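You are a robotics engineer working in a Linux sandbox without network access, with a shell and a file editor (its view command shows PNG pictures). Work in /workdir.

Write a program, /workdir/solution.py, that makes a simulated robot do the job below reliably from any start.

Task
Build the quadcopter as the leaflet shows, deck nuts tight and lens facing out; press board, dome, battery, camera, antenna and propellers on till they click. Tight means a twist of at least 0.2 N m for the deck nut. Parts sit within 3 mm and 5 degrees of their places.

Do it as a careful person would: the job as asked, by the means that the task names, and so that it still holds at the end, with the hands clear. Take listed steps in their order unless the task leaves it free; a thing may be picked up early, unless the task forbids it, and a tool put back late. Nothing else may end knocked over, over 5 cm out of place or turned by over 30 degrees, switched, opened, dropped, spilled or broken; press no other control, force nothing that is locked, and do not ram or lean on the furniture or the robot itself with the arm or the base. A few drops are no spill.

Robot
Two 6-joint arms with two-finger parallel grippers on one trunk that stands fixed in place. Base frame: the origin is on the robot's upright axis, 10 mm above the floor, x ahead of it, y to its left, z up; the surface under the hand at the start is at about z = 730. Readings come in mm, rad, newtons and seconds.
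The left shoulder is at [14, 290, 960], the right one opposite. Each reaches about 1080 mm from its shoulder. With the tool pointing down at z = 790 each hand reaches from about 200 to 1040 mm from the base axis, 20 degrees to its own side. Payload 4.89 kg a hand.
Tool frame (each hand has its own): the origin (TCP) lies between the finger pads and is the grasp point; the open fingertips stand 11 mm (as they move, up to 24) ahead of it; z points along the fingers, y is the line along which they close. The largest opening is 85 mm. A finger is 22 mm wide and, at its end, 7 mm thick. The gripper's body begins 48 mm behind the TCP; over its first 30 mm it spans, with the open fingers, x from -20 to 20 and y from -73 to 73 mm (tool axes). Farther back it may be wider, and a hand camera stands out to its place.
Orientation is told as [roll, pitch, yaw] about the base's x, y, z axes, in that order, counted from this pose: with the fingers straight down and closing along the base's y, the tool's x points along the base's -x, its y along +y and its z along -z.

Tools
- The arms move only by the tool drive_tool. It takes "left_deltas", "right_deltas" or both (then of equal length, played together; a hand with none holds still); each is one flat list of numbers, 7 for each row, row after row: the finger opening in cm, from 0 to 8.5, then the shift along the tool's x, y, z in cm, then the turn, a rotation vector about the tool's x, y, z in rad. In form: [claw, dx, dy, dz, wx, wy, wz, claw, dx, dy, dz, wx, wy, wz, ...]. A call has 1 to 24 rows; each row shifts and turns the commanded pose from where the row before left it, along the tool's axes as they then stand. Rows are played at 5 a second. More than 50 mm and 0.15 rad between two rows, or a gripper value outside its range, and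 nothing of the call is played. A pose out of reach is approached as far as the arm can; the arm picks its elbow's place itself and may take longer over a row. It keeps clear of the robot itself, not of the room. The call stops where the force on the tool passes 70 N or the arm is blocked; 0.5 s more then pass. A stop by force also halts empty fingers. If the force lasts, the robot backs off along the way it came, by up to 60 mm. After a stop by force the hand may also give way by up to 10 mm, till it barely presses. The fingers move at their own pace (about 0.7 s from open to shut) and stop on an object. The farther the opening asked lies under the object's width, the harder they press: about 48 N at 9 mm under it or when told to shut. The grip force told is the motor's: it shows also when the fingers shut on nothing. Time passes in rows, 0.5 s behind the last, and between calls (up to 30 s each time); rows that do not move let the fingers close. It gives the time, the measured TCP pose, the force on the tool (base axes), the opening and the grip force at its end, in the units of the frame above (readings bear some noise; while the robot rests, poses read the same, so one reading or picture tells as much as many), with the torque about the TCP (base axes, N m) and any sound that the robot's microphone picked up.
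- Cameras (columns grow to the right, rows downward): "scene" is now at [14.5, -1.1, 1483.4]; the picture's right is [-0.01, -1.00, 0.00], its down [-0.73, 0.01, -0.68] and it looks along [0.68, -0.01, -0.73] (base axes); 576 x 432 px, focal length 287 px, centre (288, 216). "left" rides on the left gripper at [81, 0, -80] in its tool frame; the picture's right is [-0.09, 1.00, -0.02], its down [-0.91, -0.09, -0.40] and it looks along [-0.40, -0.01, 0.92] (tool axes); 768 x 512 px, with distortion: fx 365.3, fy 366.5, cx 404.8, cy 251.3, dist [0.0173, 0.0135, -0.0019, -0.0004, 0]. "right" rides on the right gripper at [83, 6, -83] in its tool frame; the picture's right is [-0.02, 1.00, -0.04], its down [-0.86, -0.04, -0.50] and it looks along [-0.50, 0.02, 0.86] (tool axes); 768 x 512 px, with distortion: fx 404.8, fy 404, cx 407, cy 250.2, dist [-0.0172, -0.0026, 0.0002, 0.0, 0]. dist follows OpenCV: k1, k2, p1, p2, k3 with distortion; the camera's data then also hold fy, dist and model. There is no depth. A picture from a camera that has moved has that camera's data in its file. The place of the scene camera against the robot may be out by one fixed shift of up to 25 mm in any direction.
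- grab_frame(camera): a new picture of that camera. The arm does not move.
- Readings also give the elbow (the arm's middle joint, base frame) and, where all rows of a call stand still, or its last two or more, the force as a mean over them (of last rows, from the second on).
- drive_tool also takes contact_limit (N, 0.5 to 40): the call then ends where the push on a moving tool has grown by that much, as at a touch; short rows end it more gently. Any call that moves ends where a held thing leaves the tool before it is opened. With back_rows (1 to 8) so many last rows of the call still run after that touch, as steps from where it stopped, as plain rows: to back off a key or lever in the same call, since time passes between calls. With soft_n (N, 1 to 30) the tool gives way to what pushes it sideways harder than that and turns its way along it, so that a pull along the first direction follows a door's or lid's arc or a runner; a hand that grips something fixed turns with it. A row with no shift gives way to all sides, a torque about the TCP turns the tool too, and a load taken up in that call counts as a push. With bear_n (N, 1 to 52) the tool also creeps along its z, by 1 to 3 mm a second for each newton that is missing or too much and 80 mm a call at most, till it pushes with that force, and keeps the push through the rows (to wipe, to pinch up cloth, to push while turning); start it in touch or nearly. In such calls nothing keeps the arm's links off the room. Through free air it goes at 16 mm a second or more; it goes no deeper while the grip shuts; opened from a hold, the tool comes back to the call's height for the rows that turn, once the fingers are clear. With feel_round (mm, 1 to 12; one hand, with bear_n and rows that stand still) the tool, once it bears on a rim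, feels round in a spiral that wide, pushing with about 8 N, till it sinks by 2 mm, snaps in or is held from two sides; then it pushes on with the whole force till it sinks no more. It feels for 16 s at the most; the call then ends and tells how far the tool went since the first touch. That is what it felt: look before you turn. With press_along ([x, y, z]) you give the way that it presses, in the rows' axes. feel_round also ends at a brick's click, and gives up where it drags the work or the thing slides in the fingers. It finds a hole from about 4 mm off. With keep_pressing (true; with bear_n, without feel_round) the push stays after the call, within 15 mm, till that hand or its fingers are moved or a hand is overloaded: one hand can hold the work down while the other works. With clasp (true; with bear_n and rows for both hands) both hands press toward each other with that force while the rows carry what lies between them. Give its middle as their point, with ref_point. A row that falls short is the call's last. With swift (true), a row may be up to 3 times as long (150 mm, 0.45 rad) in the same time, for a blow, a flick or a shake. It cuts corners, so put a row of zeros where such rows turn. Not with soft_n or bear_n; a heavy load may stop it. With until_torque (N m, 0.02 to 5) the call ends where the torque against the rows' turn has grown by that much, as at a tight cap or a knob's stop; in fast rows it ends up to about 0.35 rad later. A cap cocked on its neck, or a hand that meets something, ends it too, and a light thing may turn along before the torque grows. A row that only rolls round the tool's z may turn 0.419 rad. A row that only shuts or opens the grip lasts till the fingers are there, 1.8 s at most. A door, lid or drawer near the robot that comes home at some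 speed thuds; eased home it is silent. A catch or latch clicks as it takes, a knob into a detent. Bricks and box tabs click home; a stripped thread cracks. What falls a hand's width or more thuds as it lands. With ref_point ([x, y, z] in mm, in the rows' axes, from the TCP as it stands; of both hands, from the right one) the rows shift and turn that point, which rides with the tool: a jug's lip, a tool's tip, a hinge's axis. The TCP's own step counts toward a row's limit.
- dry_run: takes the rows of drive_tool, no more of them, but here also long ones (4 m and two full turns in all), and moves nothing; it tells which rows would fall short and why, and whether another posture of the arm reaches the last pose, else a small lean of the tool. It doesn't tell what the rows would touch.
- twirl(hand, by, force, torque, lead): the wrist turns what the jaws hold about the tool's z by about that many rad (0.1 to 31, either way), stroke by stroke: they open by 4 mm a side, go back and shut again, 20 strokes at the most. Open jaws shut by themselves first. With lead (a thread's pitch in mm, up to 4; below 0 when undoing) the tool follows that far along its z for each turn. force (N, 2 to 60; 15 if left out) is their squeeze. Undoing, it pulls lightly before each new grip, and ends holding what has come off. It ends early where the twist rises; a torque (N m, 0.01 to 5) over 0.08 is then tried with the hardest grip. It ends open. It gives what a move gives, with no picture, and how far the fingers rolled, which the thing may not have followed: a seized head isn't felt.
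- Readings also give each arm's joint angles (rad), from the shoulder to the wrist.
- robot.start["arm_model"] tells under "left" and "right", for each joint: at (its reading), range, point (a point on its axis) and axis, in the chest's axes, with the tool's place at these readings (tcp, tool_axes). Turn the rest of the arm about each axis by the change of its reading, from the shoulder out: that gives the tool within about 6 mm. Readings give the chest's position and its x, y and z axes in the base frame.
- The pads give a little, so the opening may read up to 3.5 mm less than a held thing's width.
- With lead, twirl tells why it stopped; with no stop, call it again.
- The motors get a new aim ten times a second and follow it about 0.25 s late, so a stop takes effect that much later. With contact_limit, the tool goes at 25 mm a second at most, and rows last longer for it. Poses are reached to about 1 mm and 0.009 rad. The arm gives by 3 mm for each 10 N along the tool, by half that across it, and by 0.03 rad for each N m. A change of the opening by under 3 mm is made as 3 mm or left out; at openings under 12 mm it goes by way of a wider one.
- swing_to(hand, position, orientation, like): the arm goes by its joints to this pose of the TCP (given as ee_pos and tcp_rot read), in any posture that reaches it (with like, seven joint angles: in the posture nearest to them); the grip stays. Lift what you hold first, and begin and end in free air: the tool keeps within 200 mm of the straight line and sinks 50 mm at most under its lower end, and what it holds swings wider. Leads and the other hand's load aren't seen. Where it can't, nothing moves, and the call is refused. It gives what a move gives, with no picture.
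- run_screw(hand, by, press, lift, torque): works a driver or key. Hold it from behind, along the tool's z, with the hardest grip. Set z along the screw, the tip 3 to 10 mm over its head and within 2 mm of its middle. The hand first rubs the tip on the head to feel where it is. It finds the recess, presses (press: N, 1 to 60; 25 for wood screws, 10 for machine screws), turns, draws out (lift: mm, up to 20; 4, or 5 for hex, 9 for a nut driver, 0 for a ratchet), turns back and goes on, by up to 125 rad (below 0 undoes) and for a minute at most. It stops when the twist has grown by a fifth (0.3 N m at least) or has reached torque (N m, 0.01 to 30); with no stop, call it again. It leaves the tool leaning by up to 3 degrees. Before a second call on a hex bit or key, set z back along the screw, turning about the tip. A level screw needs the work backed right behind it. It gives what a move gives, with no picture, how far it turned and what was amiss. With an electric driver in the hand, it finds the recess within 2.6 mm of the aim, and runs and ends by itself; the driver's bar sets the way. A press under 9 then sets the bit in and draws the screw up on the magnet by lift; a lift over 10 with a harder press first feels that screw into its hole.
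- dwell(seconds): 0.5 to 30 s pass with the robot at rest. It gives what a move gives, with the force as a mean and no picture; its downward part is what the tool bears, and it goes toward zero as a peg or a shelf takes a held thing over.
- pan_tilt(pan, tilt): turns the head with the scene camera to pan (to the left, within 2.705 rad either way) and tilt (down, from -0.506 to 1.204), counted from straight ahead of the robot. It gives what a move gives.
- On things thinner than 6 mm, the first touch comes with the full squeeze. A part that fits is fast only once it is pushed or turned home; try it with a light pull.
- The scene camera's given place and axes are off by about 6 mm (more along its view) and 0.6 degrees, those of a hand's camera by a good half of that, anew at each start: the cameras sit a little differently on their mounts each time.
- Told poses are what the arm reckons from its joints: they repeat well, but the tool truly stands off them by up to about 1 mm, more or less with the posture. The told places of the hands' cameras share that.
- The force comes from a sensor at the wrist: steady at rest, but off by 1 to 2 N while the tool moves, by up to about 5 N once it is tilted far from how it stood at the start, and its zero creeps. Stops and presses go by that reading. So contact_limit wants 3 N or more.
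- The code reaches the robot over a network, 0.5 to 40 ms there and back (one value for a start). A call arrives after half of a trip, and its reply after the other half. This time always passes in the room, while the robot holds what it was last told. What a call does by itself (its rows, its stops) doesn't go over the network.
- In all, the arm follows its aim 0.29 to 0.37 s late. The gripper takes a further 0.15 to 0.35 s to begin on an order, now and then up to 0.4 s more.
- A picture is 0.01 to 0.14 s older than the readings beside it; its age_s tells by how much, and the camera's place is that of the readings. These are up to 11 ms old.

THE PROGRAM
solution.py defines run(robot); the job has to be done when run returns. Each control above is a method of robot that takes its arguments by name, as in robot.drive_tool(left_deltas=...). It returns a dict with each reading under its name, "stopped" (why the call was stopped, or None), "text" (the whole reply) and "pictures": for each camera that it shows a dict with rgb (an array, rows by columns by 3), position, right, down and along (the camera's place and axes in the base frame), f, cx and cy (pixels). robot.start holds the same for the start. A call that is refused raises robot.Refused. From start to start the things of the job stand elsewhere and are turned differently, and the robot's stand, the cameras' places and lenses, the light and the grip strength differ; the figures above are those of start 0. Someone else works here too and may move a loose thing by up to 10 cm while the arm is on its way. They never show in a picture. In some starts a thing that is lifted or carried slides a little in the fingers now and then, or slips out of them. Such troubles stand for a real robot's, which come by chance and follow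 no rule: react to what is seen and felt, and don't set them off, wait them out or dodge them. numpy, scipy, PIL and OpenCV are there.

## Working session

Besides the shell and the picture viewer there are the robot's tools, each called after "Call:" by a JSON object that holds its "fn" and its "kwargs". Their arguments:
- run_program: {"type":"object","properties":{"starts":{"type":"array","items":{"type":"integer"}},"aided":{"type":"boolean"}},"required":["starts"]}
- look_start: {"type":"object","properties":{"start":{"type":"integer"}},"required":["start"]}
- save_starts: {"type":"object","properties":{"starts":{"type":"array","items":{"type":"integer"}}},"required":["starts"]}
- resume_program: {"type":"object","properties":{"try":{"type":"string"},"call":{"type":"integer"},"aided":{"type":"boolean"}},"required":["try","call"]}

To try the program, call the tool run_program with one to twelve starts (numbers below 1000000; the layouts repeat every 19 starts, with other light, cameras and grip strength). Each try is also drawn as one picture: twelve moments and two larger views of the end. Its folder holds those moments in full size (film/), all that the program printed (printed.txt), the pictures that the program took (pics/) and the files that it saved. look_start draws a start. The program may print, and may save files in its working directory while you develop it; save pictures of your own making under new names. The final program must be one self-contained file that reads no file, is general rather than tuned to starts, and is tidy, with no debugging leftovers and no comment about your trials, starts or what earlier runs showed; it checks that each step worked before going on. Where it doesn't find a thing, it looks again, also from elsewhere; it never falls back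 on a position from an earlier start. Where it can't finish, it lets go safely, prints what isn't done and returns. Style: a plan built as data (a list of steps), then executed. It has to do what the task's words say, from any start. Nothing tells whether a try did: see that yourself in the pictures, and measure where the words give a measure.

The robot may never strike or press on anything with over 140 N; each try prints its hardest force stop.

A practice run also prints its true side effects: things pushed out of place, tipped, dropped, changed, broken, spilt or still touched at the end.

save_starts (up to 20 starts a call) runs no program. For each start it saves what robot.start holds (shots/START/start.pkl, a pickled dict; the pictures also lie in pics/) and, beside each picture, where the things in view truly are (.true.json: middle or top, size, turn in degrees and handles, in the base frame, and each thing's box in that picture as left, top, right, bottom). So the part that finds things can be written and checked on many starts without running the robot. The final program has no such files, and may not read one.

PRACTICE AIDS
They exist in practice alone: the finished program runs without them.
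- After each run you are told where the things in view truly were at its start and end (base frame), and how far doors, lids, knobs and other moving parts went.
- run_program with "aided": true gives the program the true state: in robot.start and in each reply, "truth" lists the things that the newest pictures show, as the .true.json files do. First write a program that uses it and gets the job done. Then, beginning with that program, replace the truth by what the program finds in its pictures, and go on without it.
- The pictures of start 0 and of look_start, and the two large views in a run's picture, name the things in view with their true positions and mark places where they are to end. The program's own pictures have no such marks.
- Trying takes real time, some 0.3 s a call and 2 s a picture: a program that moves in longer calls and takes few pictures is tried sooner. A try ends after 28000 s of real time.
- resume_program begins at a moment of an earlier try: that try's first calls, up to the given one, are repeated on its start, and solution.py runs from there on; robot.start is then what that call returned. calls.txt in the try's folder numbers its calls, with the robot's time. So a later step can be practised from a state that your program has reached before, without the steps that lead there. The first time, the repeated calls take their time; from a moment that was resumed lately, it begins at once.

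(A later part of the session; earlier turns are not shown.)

Call:
{"fn": "run_program", "kwargs": {"starts": [40,42,43,45]}}

```text
start 40: the program ran to its end; ended at 1362 s after 905 calls; force stops 0; side effects: ml case is still touched; picture: runs/027_start40/film.png
truly, at the start (base frame, mm): quadcopter frame middle [619.0, -103.0, 746.0], turned -76.0 degrees; red motor arm middle [554.0, 371.0, 747.0], turned 15.0 degrees; yellow motor arm middle [752.0, 264.0, 747.0], turned 10.0 degrees; red motor arm middle [503.0, 43.0, 747.0], turned -92.0 degrees; yellow motor arm middle [632.0, 98.0, 747.0], turned -80.0 degrees; deck plate middle [733.0, 39.0, 745.0], turned -118.0 degrees; deck nut middle [802.0, 151.0, 737.0], turned -155.0 degrees; deck nut middle [502.0, -260.0, 737.0], turned 35.0 degrees; flight board middle [734.0, 19.0, 736.0], turned 162.0 degrees; clear dome middle [804.0, -70.0, 747.0], turned 168.0 degrees; flight battery middle [491.0, -190.0, 740.0], turned 63.0 degrees; flight camera middle [485.0, -101.0, 741.0], turned -102.0 degrees; stub antenna middle [658.0, 286.0, 737.0], turned 54.0 degrees; red propeller middle [607.0, -437.0, 738.0], turned -9.0 degrees; yellow propeller middle [609.0, -341.0, 738.0], turned 40.0 degrees; red propeller middle [735.0, -298.0, 738.0], turned -163.0 degrees
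truly, at the end (base frame, mm): quadcopter frame middle [634.0, -120.0, 746.0], turned -168.0 degrees; red motor arm middle [596.0, -165.0, 752.0], turned -122.0 degrees; yellow motor arm middle [687.0, -145.0, 752.0], turned -32.0 degrees; red motor arm middle [666.0, -54.0, 752.0], turned 59.0 degrees; yellow motor arm middle [577.0, -74.0, 752.0], turned 147.0 degrees; deck plate middle [631.0, -110.0, 758.0], turned -169.0 degrees; deck nut middle [639.0, -145.0, 762.0], turned -120.0 degrees; deck nut middle [624.0, -74.0, 762.0], turned 99.0 degrees; flight board middle [733.0, 18.0, 736.0], turned 162.0 degrees; clear dome middle [804.0, -70.0, 747.0], turned 168.0 degrees; flight battery middle [491.0, -190.0, 740.0], turned 63.0 degrees; flight camera middle [485.0, -101.0, 741.0], turned -102.0 degrees; red propeller middle [607.0, -437.0, 738.0], turned -9.0 degrees; yellow propeller middle [609.0, -341.0, 738.0], turned 40.0 degrees; red propeller middle [735.0, -298.0, 738.0], turned -163.0 degrees; yellow propeller middle [527.0, -358.0, 738.0], turned 58.0 degrees
Setback: the fingers met something on their way to the board
Setback: the fingers met something on their way to the board
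Setback: the fingers met something on their way to the board
Setback: the fingers met something on their way to the board
Setback: the fingers met something on their way to the board
Setback: the fingers met something on their way to the board
Setback: the fingers met something on their way to the board
Setback: the fingers met something on their way to the board

start 42: the program ran to its end; ended at 1369 s after 822 calls; force stops 0; side effects: qc dome is still touched; picture: runs/027_start42/film.png
truly, at the start (base frame, mm): quadcopter frame middle [668.0, 18.0, 754.0], turned -103.0 degrees; red motor arm middle [653.0, 406.0, 755.0], turned -38.0 degrees; yellow motor arm middle [641.0, 264.0, 761.0], turned -5.0 degrees; red motor arm middle [632.0, 205.0, 761.0], turned -9.0 degrees; yellow motor arm middle [554.0, 266.0, 755.0], turned 90.0 degrees; deck plate middle [824.0, 315.0, 746.0], turned -67.0 degrees; deck nut middle [722.0, 128.0, 745.0], turned 170.0 degrees; deck nut middle [858.0, 76.0, 745.0], turned -161.0 degrees; flight board middle [757.0, 100.0, 744.0], turned 92.0 degrees; clear dome middle [879.0, -63.0, 755.0], turned -167.0 degrees; flight battery middle [807.0, -388.0, 749.0], turned -98.0 degrees; flight camera middle [748.0, -140.0, 749.0], turned 147.0 degrees; stub antenna middle [560.0, 152.0, 745.0], turned 118.0 degrees; red propeller middle [796.0, -152.0, 747.0], turned 115.0 degrees; yellow propeller middle [580.0, -381.0, 747.0], turned 3.0 degrees; red propeller middle [743.0, -186.0, 747.0], turned -36.0 degrees
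truly, at the end (base frame, mm): quadcopter frame middle [656.0, -26.0, 754.0], turned -150.0 degrees; red motor arm middle [634.0, -81.0, 761.0], turned -105.0 degrees; yellow motor arm middle [714.0, -35.0, 761.0], turned -16.0 degrees; red motor arm middle [669.0, 46.0, 760.0], turned 74.0 degrees; yellow motor arm middle [589.0, 1.0, 760.0], turned 163.0 degrees; deck plate middle [651.0, -17.0, 766.0], turned -150.0 degrees; deck nut middle [633.0, 15.0, 770.0], turned -45.0 degrees; deck nut middle [669.0, -49.0, 771.0], turned -23.0 degrees; flight board middle [651.0, -17.0, 773.0], turned 29.0 degrees; clear dome middle [881.0, -62.0, 755.0], turned -167.0 degrees; flight battery middle [807.0, -388.0, 749.0], turned -98.0 degrees; flight camera middle [748.0, -140.0, 749.0], turned 147.0 degrees; stub antenna middle [560.0, 152.0, 745.0], turned 118.0 degrees; red propeller middle [796.0, -152.0, 747.0], turned 115.0 degrees; red propeller middle [743.0, -186.0, 747.0], turned -36.0 degrees; yellow propeller middle [808.0, -286.0, 747.0], turned -144.0 degrees
Setback: the frame has slipped out of the fingers
Setback: the dome is not well between the fingers
Setback: the dome is not well between the fingers
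Setback: the dome is not well between the fingers
Setback: the dome is not well between the fingers
Setback: the dome is not well between the fingers
Setback: the dome is not well between the fingers
Setback: the dome is not well between the fingers

start 43: the program ran to its end; ended at 851 s after 472 calls; force stops 0; side effects: none; picture: runs/027_start43/film.png
truly, at the start (base frame, mm): quadcopter frame middle [556.0, 79.0, 749.0], turned -101.0 degrees; red motor arm middle [594.0, 429.0, 750.0], turned 114.0 degrees; yellow motor arm middle [413.0, 181.0, 750.0], turned -88.0 degrees; red motor arm middle [568.0, 179.0, 750.0], turned -141.0 degrees; yellow motor arm middle [452.0, 293.0, 750.0], turned -23.0 degrees; deck plate middle [729.0, 247.0, 741.0], turned 159.0 degrees; deck nut middle [580.0, 509.0, 741.0], turned 94.0 degrees; deck nut middle [573.0, -223.0, 741.0], turned 19.0 degrees; flight board middle [733.0, -134.0, 739.0], turned 50.0 degrees; clear dome middle [476.0, -306.0, 750.0], turned 12.0 degrees; flight battery middle [744.0, 120.0, 744.0], turned 152.0 degrees; flight camera middle [575.0, 241.0, 744.0], turned -11.0 degrees; stub antenna middle [420.0, -72.0, 741.0], turned 96.0 degrees; red propeller middle [556.0, 10.0, 742.0], turned 163.0 degrees; yellow propeller middle [431.0, 13.0, 742.0], turned 117.0 degrees; red propeller middle [503.0, -73.0, 742.0], turned -158.0 degrees
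truly, at the end (base frame, mm): quadcopter frame middle [655.0, 40.0, 749.0], turned -145.0 degrees; red motor arm middle [638.0, -16.0, 756.0], turned -100.0 degrees; yellow motor arm middle [430.0, 206.0, 746.0], turned -84.0 degrees; red motor arm middle [568.0, 179.0, 750.0], turned -141.0 degrees; yellow motor arm middle [585.0, 60.0, 756.0], turned 169.0 degrees; deck plate middle [729.0, 247.0, 741.0], turned 159.0 degrees; deck nut middle [573.0, -223.0, 741.0], turned 19.0 degrees; flight board middle [733.0, -134.0, 739.0], turned 50.0 degrees; clear dome middle [476.0, -306.0, 750.0], turned 12.0 degrees; flight battery middle [744.0, 120.0, 744.0], turned 152.0 degrees; flight camera middle [575.0, 241.0, 744.0], turned -11.0 degrees; stub antenna middle [420.0, -72.0, 741.0], turned 96.0 degrees; red propeller middle [556.0, 10.0, 742.0], turned 163.0 degrees; yellow propeller middle [431.0, 13.0, 742.0], turned 117.0 degrees; red propeller middle [503.0, -73.0, 742.0], turned -158.0 degrees; yellow propeller middle [729.0, -207.0, 742.0], turned -164.0 degrees
Setback: the yellow arm has slipped out of the fingers
Setback: the yellow arm is not where it was
Setback: the yellow arm is not where it was
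Setback: the yellow arm is not where it was
Setback: there is no way to bring the yellow arm to its seat
Setback: there is no way to bring the yellow arm to its seat
Setback: the right hand did not get where it was sent (it fell short)
Setback: the yellow arm is not where it was

start 45: the program ran to its end; ended at 1514 s after 932 calls; force stops 0; side effects: none; picture: runs/027_start45/film.png
truly, at the start (base frame, mm): quadcopter frame middle [606.0, -12.0, 762.0], turned -69.0 degrees; red motor arm middle [614.0, 193.0, 763.0], turned -72.0 degrees; yellow motor arm middle [422.0, 257.0, 763.0], turned -70.0 degrees; red motor arm middle [547.0, 57.0, 763.0], turned -148.0 degrees; yellow motor arm middle [646.0, -164.0, 763.0], turned 11.0 degrees; deck plate middle [533.0, 220.0, 754.0], turned -1.0 degrees; deck nut middle [641.0, 274.0, 753.0], turned -47.0 degrees; deck nut middle [696.0, -210.0, 753.0], turned -119.0 degrees; flight board middle [508.0, -246.0, 752.0], turned 58.0 degrees; clear dome middle [818.0, -73.0, 763.0], turned -162.0 degrees; flight battery middle [764.0, -146.0, 756.0], turned -36.0 degrees; flight camera middle [709.0, -253.0, 757.0], turned -75.0 degrees; stub antenna middle [590.0, 363.0, 753.0], turned 111.0 degrees; red propeller middle [588.0, -251.0, 754.0], turned 49.0 degrees; yellow propeller middle [726.0, -361.0, 754.0], turned -44.0 degrees; red propeller middle [619.0, -349.0, 754.0], turned 174.0 degrees
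truly, at the end (base frame, mm): quadcopter frame middle [594.0, -1.0, 762.0], turned -24.0 degrees; red motor arm middle [652.0, 15.0, 768.0], turned 24.0 degrees; yellow motor arm middle [566.0, 52.0, 768.0], turned 112.0 degrees; red motor arm middle [529.0, -35.0, 768.0], turned -157.0 degrees; yellow motor arm middle [615.0, -72.0, 768.0], turned -68.0 degrees; deck plate middle [590.0, -11.0, 774.0], turned 156.0 degrees; deck nut middle [605.0, 24.0, 779.0], turned 27.0 degrees; flight board middle [590.0, -11.0, 781.0], turned -24.0 degrees; clear dome middle [590.0, -11.0, 788.0], turned -142.0 degrees; flight battery middle [617.0, 50.0, 770.0], turned -24.0 degrees; flight camera middle [562.0, -73.0, 770.0], turned -24.0 degrees; stub antenna middle [627.0, 73.0, 776.0], turned -22.0 degrees; red propeller middle [687.0, 31.0, 791.0], turned -156.0 degrees; yellow propeller middle [552.0, 87.0, 791.0], turned 112.0 degrees; red propeller middle [494.0, -50.0, 790.0], turned -157.0 degrees; yellow propeller middle [629.0, -107.0, 790.0], turned -68.0 degrees
Setback: the deck plate is not where it was
Setback: the left hand did not get where it was sent (it fell short)
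The red propeller sits on its seat and was pressed with full force, but no click was heard.
```

```bash
cd /workdir; dev/sm 027 "SETBACK|CRASH|SLID|REFIND|pick (board|dome)" 150 | awk '!s[substr($0,index($0,"]"))]++' | head -60
```

```text
== /workdir/runs/027_start40 [905] END
[252] SLID 0.74 [-0.85 -0. -0. 0. 0. -0. ]
[580] pick board left 11.46 [737.93 592.09 746.04 -90.93 33.97 -28.7 ] grip [ -0. -20.16 12.65 44.93 44.93 -81.63]
[586] SETBACK the fingers met something on their way to the board
[626] pick board left 0.952 [748.1 557.56 741.4 1.46 0.96 -38.36] grip [ 0. 0. 24.69 0. 0. 0. ]
[671] pick board left 1.27 [743.66 562.5 740.38 0.85 -1.27 51.51] grip [ 0. 0. 24.69 0. 0. 90. ]
[717] pick board left 2.86 [743.27 561.92 740.73 0.26 -1.41 51.27] grip [ 0. -4.22 26.23 15.98 -15.98 88.97]
[763] pick board left 4.26 [743.18 562.49 740.87 -0.03 -1.41 51.18] grip [ 0. 0. 24.69 -0. -0. -90. ]
[808] pick board left 5.76 [750.04 557.63 740.96 1.23 -0.83 51.36] grip [ 0. -3.83 26.31 15.13 -15.13 89.07]
[854] pick board left 5.86 [749.5 557.7 741.32 1.27 0.08 -38.89] grip [ 8.81 0. 25.07 -0. 37.51 -0. ]
[899] pick board left 3.98 [744.49 564.13 740.36 0.05 -1.96 50.8 ] grip [ 0. 3.81 26.31 -15.09 -15.09 -89.08]
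[56] SETBACK the frame has slipped out of the fingers
[70] REFIND 1.2 [ 37.35 -22.27 0. -0. -0. 14.1 ]
[508] pick board right 1.7 [756.65 99.95 738.24 0. -0. 1.76] grip [ 0. 0. 24.69 0. 0. 0. ]
[533] pick dome right 0.34 [879.02 -63.58 738.24 -0. -0. 2.22] grip [ 0. 0. 24.89 0. 0. 0. ]
[539] SETBACK the dome is not well between the fingers
[579] pick dome right 0.64 [879.04 -63.71 738.24 -0. -0. 10.98] grip [ 0. 0. 24.89 0. 0. 30. ]
[626] pick dome right 0.65 [879.03 -63.76 738.24 -0. -0. 9.91] grip [ 0. 0. 24.89 0. 0. -30. ]
[673] pick dome right 0.67 [879.49 -62.63 738.24 -0. 0. 11.18] grip [ 0. 0. 24.89 0. 0. -60. ]
[720] pick dome right 0.69 [879.36 -62.94 738.24 -0. 0. 19.78] grip [ 0. 0. 24.89 0. 0. 60. ]
[767] pick dome right 0.7 [879.77 -63.05 738.24 -0. 0. 22.36] grip [ 0. 0. 24.89 0. 0. 90. ]
[815] pick dome right 0.77 [879.8 -62.91 738.24 -0. 0. 37.19] grip [ 0. 0. 24.89 -0. -0. -120. ]
[139] SETBACK the yellow arm has slipped out of the fingers
[191] SETBACK the yellow arm is not where it was
[325] SETBACK there is no way to bring the yellow arm to its seat
[407] SETBACK the right hand did not get where it was sent (it fell short)
[217] SETBACK the deck plate is not where it was
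[560] pick board left 0.38 [ 508.52 -246.44 746.64 0. 0. -31.77] grip [ 0. 0. 24.7 0. 0. 0. ]
[586] pick dome right 0.61 [818.36 -72.97 746.64 -0. 0. -8.74] grip [ 0. 0. 24.84 0. 0. 30. ]
[600] SLID 1.33 [-0.16 -0.57 -0. 0. 0. 0. ]
[722] SETBACK the left hand did not get where it was sent (it fell short)
```

```bash
cd /workdir && grep -E "HUNT|EXAMINE|STOCK|follow board" runs/027_start40/log.txt | cut -c1-170 | head -14; dev/lg 027_start42 536 539 120; grep -h -B1 "follow dome" runs/02[567]*/log.txt | grep -E "w [0-9.]+ [2-9][0-9]\." | cut -c1-100; grep -h calibrated runs/02[67]*/log.txt | grep right | awk '{print $(NF-1)}' | tr '\n' ' '; echo; dev/lg 027_start43 130 200 190 | grep -vE "follow (red|deck|b|c|a|d|yellow p|fr)|lettering|INSPECT| \. r"
```

```text
[47] STOCK 15 of 16 [('deck plate', 1.02, False)]
[87] EXAMINE [520.14 194.33]
[97] HUNT board [484.8 326.62 780.64] [(0.01, 0.0, 103), (0.01, 0.0, 103), (0.01, 0.0, 105), (0.01, 0.0, 104), (0.01, 0.0, 104), (0.01, 0.0, 76), (0.0, 0.0, 107), (-0.33,
[97] EXAMINE [711.32 168.64]
[107] HUNT board [583.26 284.15 814.42] [(0.2, 0.08, 37), (0.19, 0.07, 37), (0.19, 0.07, 37), (0.18, 0.07, 37), (0.15, 0.05, 143), (0.15, 0.06, 143), (0.14, 0.06, 37), (0
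[107] EXAMINE [857.03 702.05]
[117] HUNT board [741.19 595.93 745.47] [(2.73, 0.64, 96), (2.62, 0.6, 100), (2.46, 0.57, 102), (2.45, 0.64, 7), (2.37, 0.56, 13), (2.33, 0.54, 103), (2.23, 0.52, 102), (
[117] STOCK 16 of 16 [('deck plate', 1.02, False), ('board', 0.64, False)]
[583] follow board 0.52 [ 1.27 0.17 -0.85 0.89 -1.96 -1.25] False
[585] follow board 0.49 [-0.21 1.41 -1.81 0.06 0.7 0.27] False
[590] EXAMINE [747.9 602.6 768.8]
[600] follow board 0.14 [ 1.46 -0.77 4.22 -0.6 -2.29 1.94] False
[600] HUNT board [747.51 558.33 746.75] [(2.79, 0.59, 7), (2.72, 0.57, 6), (2.65, 0.57, 8), (2.58, 0.55, 8), (2.56, 0.54, 6), (2.55, 0.54, 4), (2.55, 0.54, 3), (2.54, 0.5
[626] follow board 0.79 [ -0.03 -1.4 -0.02 -0.16 -6.2 -88.77] False
[536] . r 926.2 [879.3 -63.5 796.7] F [ 0.2 -0.9 0.9] Tz 0.04 w 56.1 0.1
[537] follow dome 0.975 [-0.12 0.06 0. 0. 0. 2.48] True
[538] . r 928.7 [879.4 -63.6 762.4] F [ 0. -0.9 0.4] Tz 0.02 w 56.1 0.0
[539] . r 930.8 [879.4 -63.6 763. ] F [-0.1 -0.8 1.2] Tz 0.01 w 41.5 75.4
[539] SETBACK the dome is not well between the fingers
[539] ===== 11 recover cpu 123.31
[484] . l 793.9 [ 572.4 -195. 755.5] F [0. 0.1 3.6] Tz 0.02 w 46.4 46.6
[642] . l 1101.8 [ 521.5 -338.4 758.7] F [-0.6 0.5 0.4] Tz 0.0 w 43.5 70.3
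[771] . r 1166.5 [ 762.5 -244.9 767.7] F [-0.9 1.3 0.1] Tz 0.03 w 44.9 75.8
[594] . r 963.5 [818.8 -73. 772.5] F [0.6 0.4 0.7] Tz 0.01 w 46.0 41.1
0.937 0.937 0.932 0.956 0.938 0.936 0.932 0.953 
[130] host None [ 0. 0. 0. 0. 0. -0.06] 0.49
[130] ===== 4 lay a yellow arm on the frame cpu 54.29
[130] pick yellow arm left 0.45 [411.5 217.29 736.51 -6.85 -7.07 -88.06] grip [11.2 0. 24.53 0. 0. 0. ]
[131] . l 236.3 [411.4 220.1 830.4] F [ 0.2 0.5 -0.2] Tz -0.03 w 24.4 0.0
[132] follow yellow arm 1.16 [ 0.75 0.12 -0.12 -0. -0. -0.01] True
[133] . l 238.7 [411.7 214.2 797.3] F [-0.2 0.3 -0.1] Tz 0.0 w 24.4 0.1
[134] follow yellow arm 1.13 [-0.05 0.08 0.01 -0. -0. -0.02] True
[135] . l 241.1 [411.2 208.8 762.4] F [ 0. 0. -0.2] Tz -0.01 w 24.4 0.1
[136] . l 243.2 [411.2 208.8 762.4] F [0.1 0.2 0. ] Tz -0.02 w 14.8 93.5
[137] follow yellow arm 1.13 [ 0.02 -1.02 -0. -0.03 0. -0.2 ] True
[137] in hand [-0.23 0.2 -0.06 0.13 -0.16 -0.18]
[138] . l 244.4 [411.3 209.1 782.4] F [ 0. 0.6 -0.7] Tz -0.03 w 14.8 93.8
[139] . l 246.4 [511.9 147.6 843.8] F [ 0.1 0.3 -0.1] Tz -0.02 w 0.0 67.6 the held thing left the tool; the commanded pose is now the measured one
[139] SETBACK the yellow arm has slipped out of the fingers
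[139] ===== 4 recover cpu 54.95
[142] . l 249.3 [511.8 147.7 844. ] F [ 0. 0.4 -0.2] Tz -0.02 w 0.0 68.0
[143] . l 250.2 [511.8 147.7 844. ] F [ 0. 0.8 -0.1] Tz -0.01 w 0.0 67.8
[143] EXAMINE [524.49 124.19 829.74]
[144] . l 251.9 [526.8 102.2 879.2] F [ 0.4 0.3 -0.2] Tz -0.01 w 84.8 0.0
[146] . l 254.4 [503.5 142.9 878. ] F [ 0.3 0.2 -0.2] Tz -0.02 w 84.8 0.1
[148] . l 256.8 [576.3 125.1 869.7] F [ 0.1 0.5 -0.3] Tz -0.02 w 84.8 0.1
[150] . l 259.2 [502. 106.4 878.1] F [0.6 0.1 0.1] Tz 0.04 w 84.8 0.0
[152] . l 261.6 [524.5 145.9 878.9] F [-0.1 0.3 0.3] Tz -0.02 w 84.8 0.0
[153] HUNT yellow arm [402.16 170.47 759.17] [(3.43, 0.55, 118), (3.34, 0.53, 118), (3.3, 0.52, 118), (3.2, 0.51, 118), (2.9, 0.45, 118), (2.82, 0.45, 116), (2.52, 0.42, 118), (2.27, 0.35, 1
[154] . l 276.9 [ 329.1 559.2 1020.7] F [0.3 0.1 0. ] Tz 0.02 w 84.8 0.1
[168] . l 294.6 [ 480.8 500. 1029.7] F [-0.2 0.7 -0.8] Tz -0.01 w 84.8 0.0
[170] . l 296.8 [ 690.6 420.3 1029. ] F [-0.2 0.8 0.1] Tz 0.0 w 84.8 0.1
[172] . l 299.2 [ 690.4 150.1 1029.7] F [ 0. 0.5 -0.4] Tz -0.02 w 84.8 0.2
[174] . l 301.6 [ 680.3 -119.5 1029.6] F [ 0.1 0.6 -0.6] Tz 0.0 w 84.8 0.2
[176] . l 303.5 [ 480.2 -59.4 1029.8] F [ 0.4 0.2 -0.1] Tz -0.02 w 84.8 0.0
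[178] . l 305.9 [ 480.1 220.2 1030.8] F [ 0.2 0.2 -0.2] Tz -0.03 w 84.8 0.0
[179] EXAMINE [425.86 201.89]
[180] . l 312.2 [428.5 180.2 879.7] F [ 0.5 -0.1 0.2] Tz 0.0 w 84.8 0.0
[182] . l 314.7 [403.8 220.8 878.6] F [0.5 0.2 0.4] Tz -0.03 w 84.8 0.0
[184] . l 317.1 [477.8 202.5 870.1] F [-0.1 0. 0.6] Tz -0.04 w 84.8 0.0
[186] . l 319.5 [403.5 184. 879.5] F [ 0.4 -0.3 -0.3] Tz 0.05 w 84.8 0.1
[188] . l 321.9 [426. 223.9 878.7] F [-0.3 -0.2 -0.4] Tz -0.02 w 84.8 0.1
[189] HUNT yellow arm [388.02 184.1 745.17] [(4.49, 0.67, 96), (4.46, 0.67, 96), (4.2, 0.62, 77), (4.14, 0.62, 96), (4.04, 0.6, 83), (4.02, 0.6, 83), (3.79, 0.57, 97), (3.73, 0.55, 78)]
[189] STOCK 14 of 14 [('board', 0.57, True), ('yellow arm', 0.67, False)]
[189] ===== 4 lay a yellow arm on the frame cpu 81.87
[189] pick yellow arm left 13.42 [381.38 147.61 744.82 73.41 75.15 69.51] grip [ 74.62 15.15 32.82 -27.08 -26.34 -88.65]
[190] . l 335.3 [472.1 227. 790. ] F [ 1.9 -0.1 1.4] Tz -0.05 w 31.2 0.1
[191] follow yellow arm 0.37 [ 5.05 0.09 2.7 -2.6 -0.98 -0.35] False
[191] SETBACK the yellow arm is not where it was
[191] ===== 4 recover cpu 82.4
[194] . l 338.3 [472.1 227. 790.1] F [ 1.7 -0.3 1.4] Tz -0.08 w 31.2 0.0
[195] . l 339.8 [472. 227. 826.7] F [ 1.6 -0.5 0.2] Tz -0.1 w 31.2 0.1
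[195] EXAMINE [472.1 227. 790. ]
[196] . l 343.6 [474.6 204.9 879.3] F [0.4 0.3 0.1] Tz -0.01 w 85.2 0.0
[198] . l 346.0 [450.6 245.5 878.5] F [0.4 0.5 0. ] Tz -0.05 w 85.2 0.0
[200] . l 348.4 [524.3 228.1 870.1] F [0.2 0.5 0.1] Tz -0.01 w 85.2 0.1
```

```bash
cd /workdir && wc -l src/* && cat src/a_geom.py src/b_parts.py
```

```text
   177 src/a_geom.py
   134 src/b_parts.py
   213 src/c_view.py
    73 src/d_table.py
   295 src/e_find.py
   131 src/e_hunt.py
   239 src/f_hand.py
   429 src/g_handle.py
   390 src/h_build.py
    66 src/i_plan.py
  2147 total
import itertools
from collections import Counter
from dataclasses import dataclass, field, replace
from functools import cache

import cv2
import numpy as np
from scipy.spatial import ConvexHull
from scipy.spatial.transform import Rotation

# ----------------------------------------------------------------------------
# Poses: 4 x 4 matrices, in mm and rad
# ----------------------------------------------------------------------------


def shift(x=0.0, y=0.0, z=0.0):
    pose = np.eye(4)
    pose[:3, 3] = x, y, z
    return pose


def turn(x=0.0, y=0.0, z=0.0):
    pose = np.eye(4)
    pose[:3, :3] = cv2.Rodrigues(np.array([x, y, z], float))[0]
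    return pose


def nudge(six):
    """The pose for a shift and a rotation vector."""
    return shift(*six[:3]) @ turn(*six[3:6])


def inverse(pose):
    back = np.eye(4)
    back[:3, :3] = pose[:3, :3].T
    back[:3, 3] = -back[:3, :3] @ pose[:3, 3]
    return back


def apply(pose, points):
    return np.asarray(points, float) @ pose[:3, :3].T + pose[:3, 3]


def rotvec(pose):
    return Rotation.from_matrix(pose[:3, :3]).as_rotvec()


def apart(a, b):
    """Distance and angle between two poses."""
    step = inverse(a) @ b
    return norm(step[:3, 3]), norm(rotvec(step))


def heading(pose):
    return float(np.arctan2(pose[1, 0], pose[0, 0]))


def tilt(pose):
    return float(np.arccos(np.clip(pose[2, 2], -1, 1)))


def wrap(angle):
    return (angle + np.pi) % (2 * np.pi) - np.pi


def norm(vector):
    return np.linalg.norm(vector, axis=-1)


def unit(vector):
    return vector / np.maximum(norm(vector), 1e-9)[..., None]


def swivel(a, b):
    """The rotation vector that turns one direction into another."""
    return unit(np.cross(a, b)) * np.arctan2(norm(np.cross(a, b)), a @ b)


# ----------------------------------------------------------------------------
# Shapes: unions of convex solids, with points sampled along their edges
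# ----------------------------------------------------------------------------


def ring(radius, z=0.0, at=(0.0, 0.0), sides=24):
    angle = np.arange(sides) * 2 * np.pi / sides
    return np.c_[at[0] + radius * np.cos(angle), at[1] + radius * np.sin(angle), np.full(sides, z)]


def bore(radius, z, at=(0.0, 0.0)):
    """A ring that faces down."""
    return ring(radius, z, at, 12)[::-1]


def oblong(half_x, half_y, z=0.0, at=(0.0, 0.0)):
    return np.array([[at[0] + i * half_x, at[1] + j * half_y, z] for i, j in ((1, 1), (-1, 1), (-1, -1), (1, -1))])


def lathe(profile, at=(0.0, 0.0), sides=24):
    return np.vstack([ring(radius, z, at, sides) for radius, z in profile])


def slab(outline, bottom, top):
    return np.array([[x, y, z] for z in (bottom, top) for x, y in outline])


def block(half_x, half_y, bottom, top, at=(0.0, 0.0), bevel=0.0):
    if not bevel:
        return np.vstack([oblong(half_x, half_y, z, at) for z in (bottom, top)])
    faces = [oblong(half_x - bevel, half_y - bevel, z, at) for z in (bottom, top)]
    for z in (bottom + bevel, top - bevel):
        faces += [oblong(half_x, half_y - bevel, z, at), oblong(half_x - bevel, half_y, z, at)]
    return np.vstack(faces)


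def mirrored(outline):
    return list(outline) + [(x, -y) for x, y in outline]


class Shape:
    """Convex solids (each given by its corners), marks (closed outlines, anticlockwise, on a face or inside
    a clear solid) and dim solids, whose edges do not show in pictures."""

    def __init__(self, solids, marks=(), dim=(), scale=1.0, pitch=1.5):
        self.solids = [scale * np.asarray(corners, float) for corners in [*solids, *dim]]
        self.corners = np.vstack(self.solids + [scale * np.asarray(mark, float) for mark in marks])
        edges, planes, first = [], [], 0
        for index, corners in enumerate(self.solids):
            hull = ConvexHull(corners)
            planes.append(np.unique(hull.equations.round(4), axis=0))
            for face, neighbours in enumerate(hull.neighbors):
                for opposite, other in enumerate(neighbours):
                    left, right = hull.equations[face, :3], hull.equations[other, :3]
                    if face < other and left @ right < 0.9995:
                        a, b = np.delete(hull.simplices[face], opposite) + first
                        edges.append((a, b, left, right, left @ right < 0.8, index))
            first += len(corners)
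        for index, mark in enumerate(marks, len(self.solids)):
            normal = unit(np.cross(mark[1] - mark[0], mark[2] - mark[1]))
            edges += [(first + k, first + (k + 1) % len(mark), normal, normal, True, index) for k in range(len(mark))]
            first += len(mark)
        a, b, left, right, sharp, owner = (np.array(column) for column in zip(*edges))
        count = np.maximum(1, np.round(norm(self.corners[a] - self.corners[b]) / pitch)).astype(int)
        edge = np.repeat(np.arange(len(count)), count)
        self.ends = a[edge], b[edge], np.concatenate([(np.arange(n) + 0.5) / n for n in count])[:, None]
        span = self.corners[b[edge]] - self.corners[a[edge]]
        self.points = self.corners[a[edge]] + self.ends[2] * span
        self.tangents = unit(span)
        self.weights = np.sqrt(norm(span) / count[edge] / pitch)
        self.left, self.right, self.sharp, self.owner = left[edge], right[edge], sharp[edge], owner[edge]
        self.shown = (self.owner < len(solids)) | (self.owner >= len(self.solids))
        self.planes = np.vstack(planes)
        self.firsts = np.cumsum([0] + [len(p) for p in planes[:-1]])
        self.inner = (self.owner >= len(self.solids)) & (self.distance(self.points) < -0.3)
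        self.middle = (self.corners.min(0) + self.corners.max(0)) / 2
        self.radius = float(norm(self.corners - self.middle).max())

    def hides(self, points, eye, swell):
        """Which points lie behind the shape, grown by swell, as seen from the eye (all in its own axes)."""
        normals = self.planes[:, :3].T.astype(np.float32)
        height = points.astype(np.float32) @ normals + (self.planes[:, 3] - swell).astype(np.float32)
        rate = (eye - points).astype(np.float32) @ normals
        crossing = -height / np.where(np.abs(rate) < 1e-6, 1e-6, rate)
        enters = np.maximum.reduceat(np.where(rate < 0, crossing, 0), self.firsts, axis=1)
        leaves = np.minimum.reduceat(np.where(rate < 0, 1, crossing), self.firsts, axis=1)
        return (np.maximum(enters, 0) < leaves).any(axis=1)

    def distance(self, points):
        """How far the points lie outside the shape, at least."""
        height = points @ self.planes[:, :3].T + self.planes[:, 3]
        return np.maximum.reduceat(height, self.firsts, axis=1).min(axis=1)

    def seen_edges(self, eye):
        """Indices of the sampled points on creases and outlines that the eye sees."""
        sight = eye - self.points
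        left, right = (sight * self.left).sum(1) > 0, (sight * self.right).sum(1) > 0
        index = np.flatnonzero(self.shown & ((left != right) | (self.sharp & left)))
        return index[self.inner[index] | ~self.hides(self.points[index], eye, -0.12)]


# ----------------------------------------------------------------------------
# The kit at its nominal size; each part's axes stand upright as it sits when fitted
# ----------------------------------------------------------------------------

SIGNS = (1, -1)
CORNERS = tuple(itertools.product(SIGNS, SIGNS))
FRAME_TOP, ARM_TOP, DECK_TOP, BOSS_TOP, MOTOR_TOP = 14.0, 22.0, 27.0, 31.0, 38.2
HOLES_RADIUS, MOTOR_RADIUS = 30.5, 110.0
STUD_X, CAMERA_X, BATTERY_X, ANTENNA_X = 39.0, 68.0, -69.0, -95.0


def post(radius, bottom, top, at):
    return lathe([(radius, bottom), (radius, top - 0.9), (radius - 0.7, top)], at, 12)


def hole(radius, top, x=0.0):
    return ring(radius, top, (x, 0), 12), bore(radius, 0, (x, 0))


def frame_solids():
    side = [(82, 16), (50, 35), (-85, 35), (-104, 9)]
    outline = side + [(x, -y) for x, y in side[::-1]]
    top = FRAME_TOP
    solids = [post(2.4, top, top + 7.5, np.array(corner) * radius / np.sqrt(2)) for radius in (23, 38) for corner in CORNERS]
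    solids += [post(2.3, top, top + 18.5, (sign * STUD_X, 0)) for sign in SIGNS] + [post(3, top, top + 8, (ANTENNA_X, 0))]
    for x, half_x, half_y in ((CAMERA_X, 11.9, 11.9), (BATTERY_X, 13.9, 29.9)):
        for sign in SIGNS:
            solids.append(block(0.95, half_y + 0.95, top, top + 4.8, (x + sign * half_x, 0)))
            solids.append(block(half_x + 0.95, 0.95, top, top + 4.8, (x, sign * half_y)))
    marks = [oblong(3.7, 2.2, top + 0.1, (x, sign * 5)) for x in (CAMERA_X, BATTERY_X) for sign in SIGNS]
    return solids, marks + [slab(outline, top, top)[:8]], [slab(outline, 0, top)]


def arm_solids():
    motor = (MOTOR_RADIUS - HOLES_RADIUS, 0)
    solids = [slab(mirrored([(-14.5, 8.05), (motor[0], 8.05)]), 0, 8), lathe([(14, 0), (14, 8)], motor, 32),
              lathe([(11.95, 9.4), (11.95, 23.2), (11, 24.2)], motor, 32), post(2, 24.2, 32, motor)]
    marks = [*hole(2.7, 8, 7.5), *hole(2.7, 8, -7.5), oblong(22, 2.65, 8.3, (47.5, 0))]
    return solids, marks, [lathe([(5.5, -14), (7.2, 0)], motor, 12), lathe([(10.7, 8), (10.7, 9.4)], motor, 12)]


def plate_solids():
    outline = [(i * (39 + 12 * np.cos(t)), j * (16 + 12 * np.sin(t))) for i, j in CORNERS for t in np.linspace(0, np.pi / 2, 5)]
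    solids = [slab(outline, 0, 5), lathe([(21.7, 5), (21.7, 8), (20.7, 9)], sides=40)]
    solids += [post(1.5, 9, 15, 10 * np.array(corner)) for corner in CORNERS]
    return solids, [*hole(2.75, 5, STUD_X), *hole(2.75, 5, -STUD_X)], []


def nut_solids():
    return [lathe([(10.05, 5), (10.05, 14)], sides=40), lathe([(6, 0), (6, 5)])], hole(2.7, 14), []


def board_solids():
    feet = [lathe([(4, 0), (4, 7)], 10 * np.array(corner), 16) for corner in CORNERS]
    return feet, [oblong(14, 14, 8.6)], [block(14, 14, 7, 8.6), block(4.2, 4.2, 8.6, 10.8)]


def dome_solids():
    shell = lathe([(24.9, 0), (24.9, 16), (21.7, 25.3), (17.3, 29.1), (12, 31.7), (1, 34)], sides=40)
    return [shell], [ring(22.05, 0.4, sides=40), ring(20.25, 23.75, sides=40), ring(0.85, 34), ring(22.05, sides=40)[::-1]], []


def battery_solids():
    return [block(28.05, 12.05, 0, 21, bevel=2)], [oblong(22, 8.9, 21)], []


def camera_solids():
    lens = apply(shift(z=13) @ turn(y=np.pi / 2), lathe([(6, 10), (6, 19)], sides=20))
    return [block(10, 10, 0, 22, bevel=1.5), lens], [], []


def antenna_solids():
    return [lathe([(7.55, 0), (7.55, 8.6)], sides=6), lathe([(7.3, 8.6), (6.3, 14.5), (5.5, 17)]),
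            lathe([(6.3, 10), (6.3, 29.9), (4, 34)])], [bore(3.2, 0)], []


def propeller_solids(hand):
    blade = []
    for x, half in ((7.6, 3.9), (18.3, 7.1), (28.5, 7.6), (38.7, 5.8), (44.9, 3)):
        pitch = hand * (0.625 - 0.0098 * x)
        blade += [(x, sign * half * np.cos(pitch), 5 + sign * half * np.sin(pitch)) for sign in SIGNS]
        blade += [(x, 0, 5 + sign * 0.8) for sign in SIGNS]
    hub = lathe([(7.95, 0), (7.95, 10.1), (6.65, 13.3), (3.6, 15.4), (0.3, 16)])
    return [hub] + [apply(turn(z=angle), blade) for angle in (0, np.pi)], [bore(2.3, 0)], []


def tipped(*degrees):
    """Orientations, each tipped about x and y by a pair of angles."""
    return tuple(turn(x=np.radians(x)) @ turn(y=np.radians(y)) for x, y in degrees)


@dataclass(frozen=True, eq=False)
class Kind:
    name: str
    solids: tuple
    count: int
    folds: int  # it looks alike so many times in a turn about its z; 0 if it is round
    crisp: float  # its usual edge score
    tint: tuple  # hue, tolerance and least saturation of the patch by which it is spotted; empty if it is grey
    patch: tuple  # that patch's middle (x, z) in the part's axes, its area and its share of the part's outline
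    grips: tuple  # from above: the fingertips' x and z, the width between them, and the hand's turn in degrees
    pinches: tuple  # from any side: their middle's x and z, their width, and the axis along which the fingers close
    rests: tuple = tipped((0, 0))  # how it lies on the bare table
    leans: tuple = ()  # how it may lie on other things


RED, YELLOW, ORANGE, GOLD = (355, 22, 0.22), (56, 14, 0.25), (24, 14, 0.35), (38, 16, 0.35)
GREEN, BLUE, PURPLE = (140, 45, 0.15), (222, 24, 0.25), (280, 35, 0.1)
ALL_ROUND = range(0, 180, 30)
X, Y, Z, ROUND = range(4)
FRAME = Kind("frame", frame_solids(), 1, 1, 0.42, (), (-11, 7, 13500, 0.9), ((-8, 3, 70, 0),), ((-8, 7, 70, Y),))
RED_ARM = Kind("red arm", arm_solids(), 2, 1, 0.56, RED, (79.5, 23, 550, 0.14), ((12, 1, 16, 0),),
               ((0, 4, 16, Y), (24, 4, 16, Y), (48, 4, 16, Y), (79.5, 19, 24, ROUND)), tipped((0, -8.9)), tipped((0, 0)))
YELLOW_ARM = replace(RED_ARM, name="yellow arm", tint=YELLOW)
PLATE = Kind("deck plate", plate_solids(), 1, 2, 0.5, GREEN, (0, 5, 6000, 0.9), ((0, 0.8, 56, 0),),
             ((0, 2.5, 56, Y), (25, 2.5, 56, Y), (-25, 2.5, 56, Y), (0, 8.2, 43.4, ROUND)),
             leans=tipped((0, 12), (0, -12), (14, 0), (-14, 0)))
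NUT = Kind("deck nut", nut_solids(), 2, 0, 0.58, (), (0, 8, 800, 0.9),
           tuple((0, 4, 20, angle) for angle in ALL_ROUND), ((0, 10, 20, ROUND),))
BOARD = Kind("board", board_solids(), 1, 1, 0.45, PURPLE, (0, 8, 800, 0.6),
             ((0, 1.5, 28, 0), (0, 1.5, 28, 90)), ((0, 6, 28, X), (0, 6, 28, Y)))
DOME = Kind("dome", dome_solids(), 1, 0, 0.38, (), (0, 12, 3000, 0.9),
            tuple((0, 4, 50, angle) for angle in ALL_ROUND), ((0, 10, 50, ROUND),))
BATTERY = Kind("battery", battery_solids(), 1, 2, 0.6, BLUE, (0, 14, 1900, 0.7),
               ((0, 7, 56, 90),), ((0, 13, 56, X), (0, 13, 24, Y)))
CAMERA = Kind("camera", camera_solids(), 1, 1, 0.52, ORANGE, (0, 14, 650, 0.8), ((0, 7, 20, 0),), ((0, 14, 20, Y), (4.5, 13, 29, X)))
ANTENNA = Kind("antenna", antenna_solids(), 1, 6, 0.54, GOLD, (0, 4.3, 170, 0.2),
               tuple((0, 17, 12.6, angle) for angle in ALL_ROUND), ((0, 24, 12.6, ROUND),), tipped((0, 0), (0, 94)))
RED_PROPELLER = Kind("red propeller", propeller_solids(1), 2, 2, 0.64, RED, (0, 7, 1100, 0.9),
                     ((0, 1, 16, 0),), ((0, 6, 16, Y), (0, 8, 16, Z)))
YELLOW_PROPELLER = replace(RED_PROPELLER, name="yellow propeller", solids=propeller_solids(-1), tint=YELLOW)
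LOOSE = (PLATE, RED_ARM, YELLOW_ARM, RED_PROPELLER, YELLOW_PROPELLER, BATTERY, CAMERA, BOARD, NUT, DOME, ANTENNA)
```

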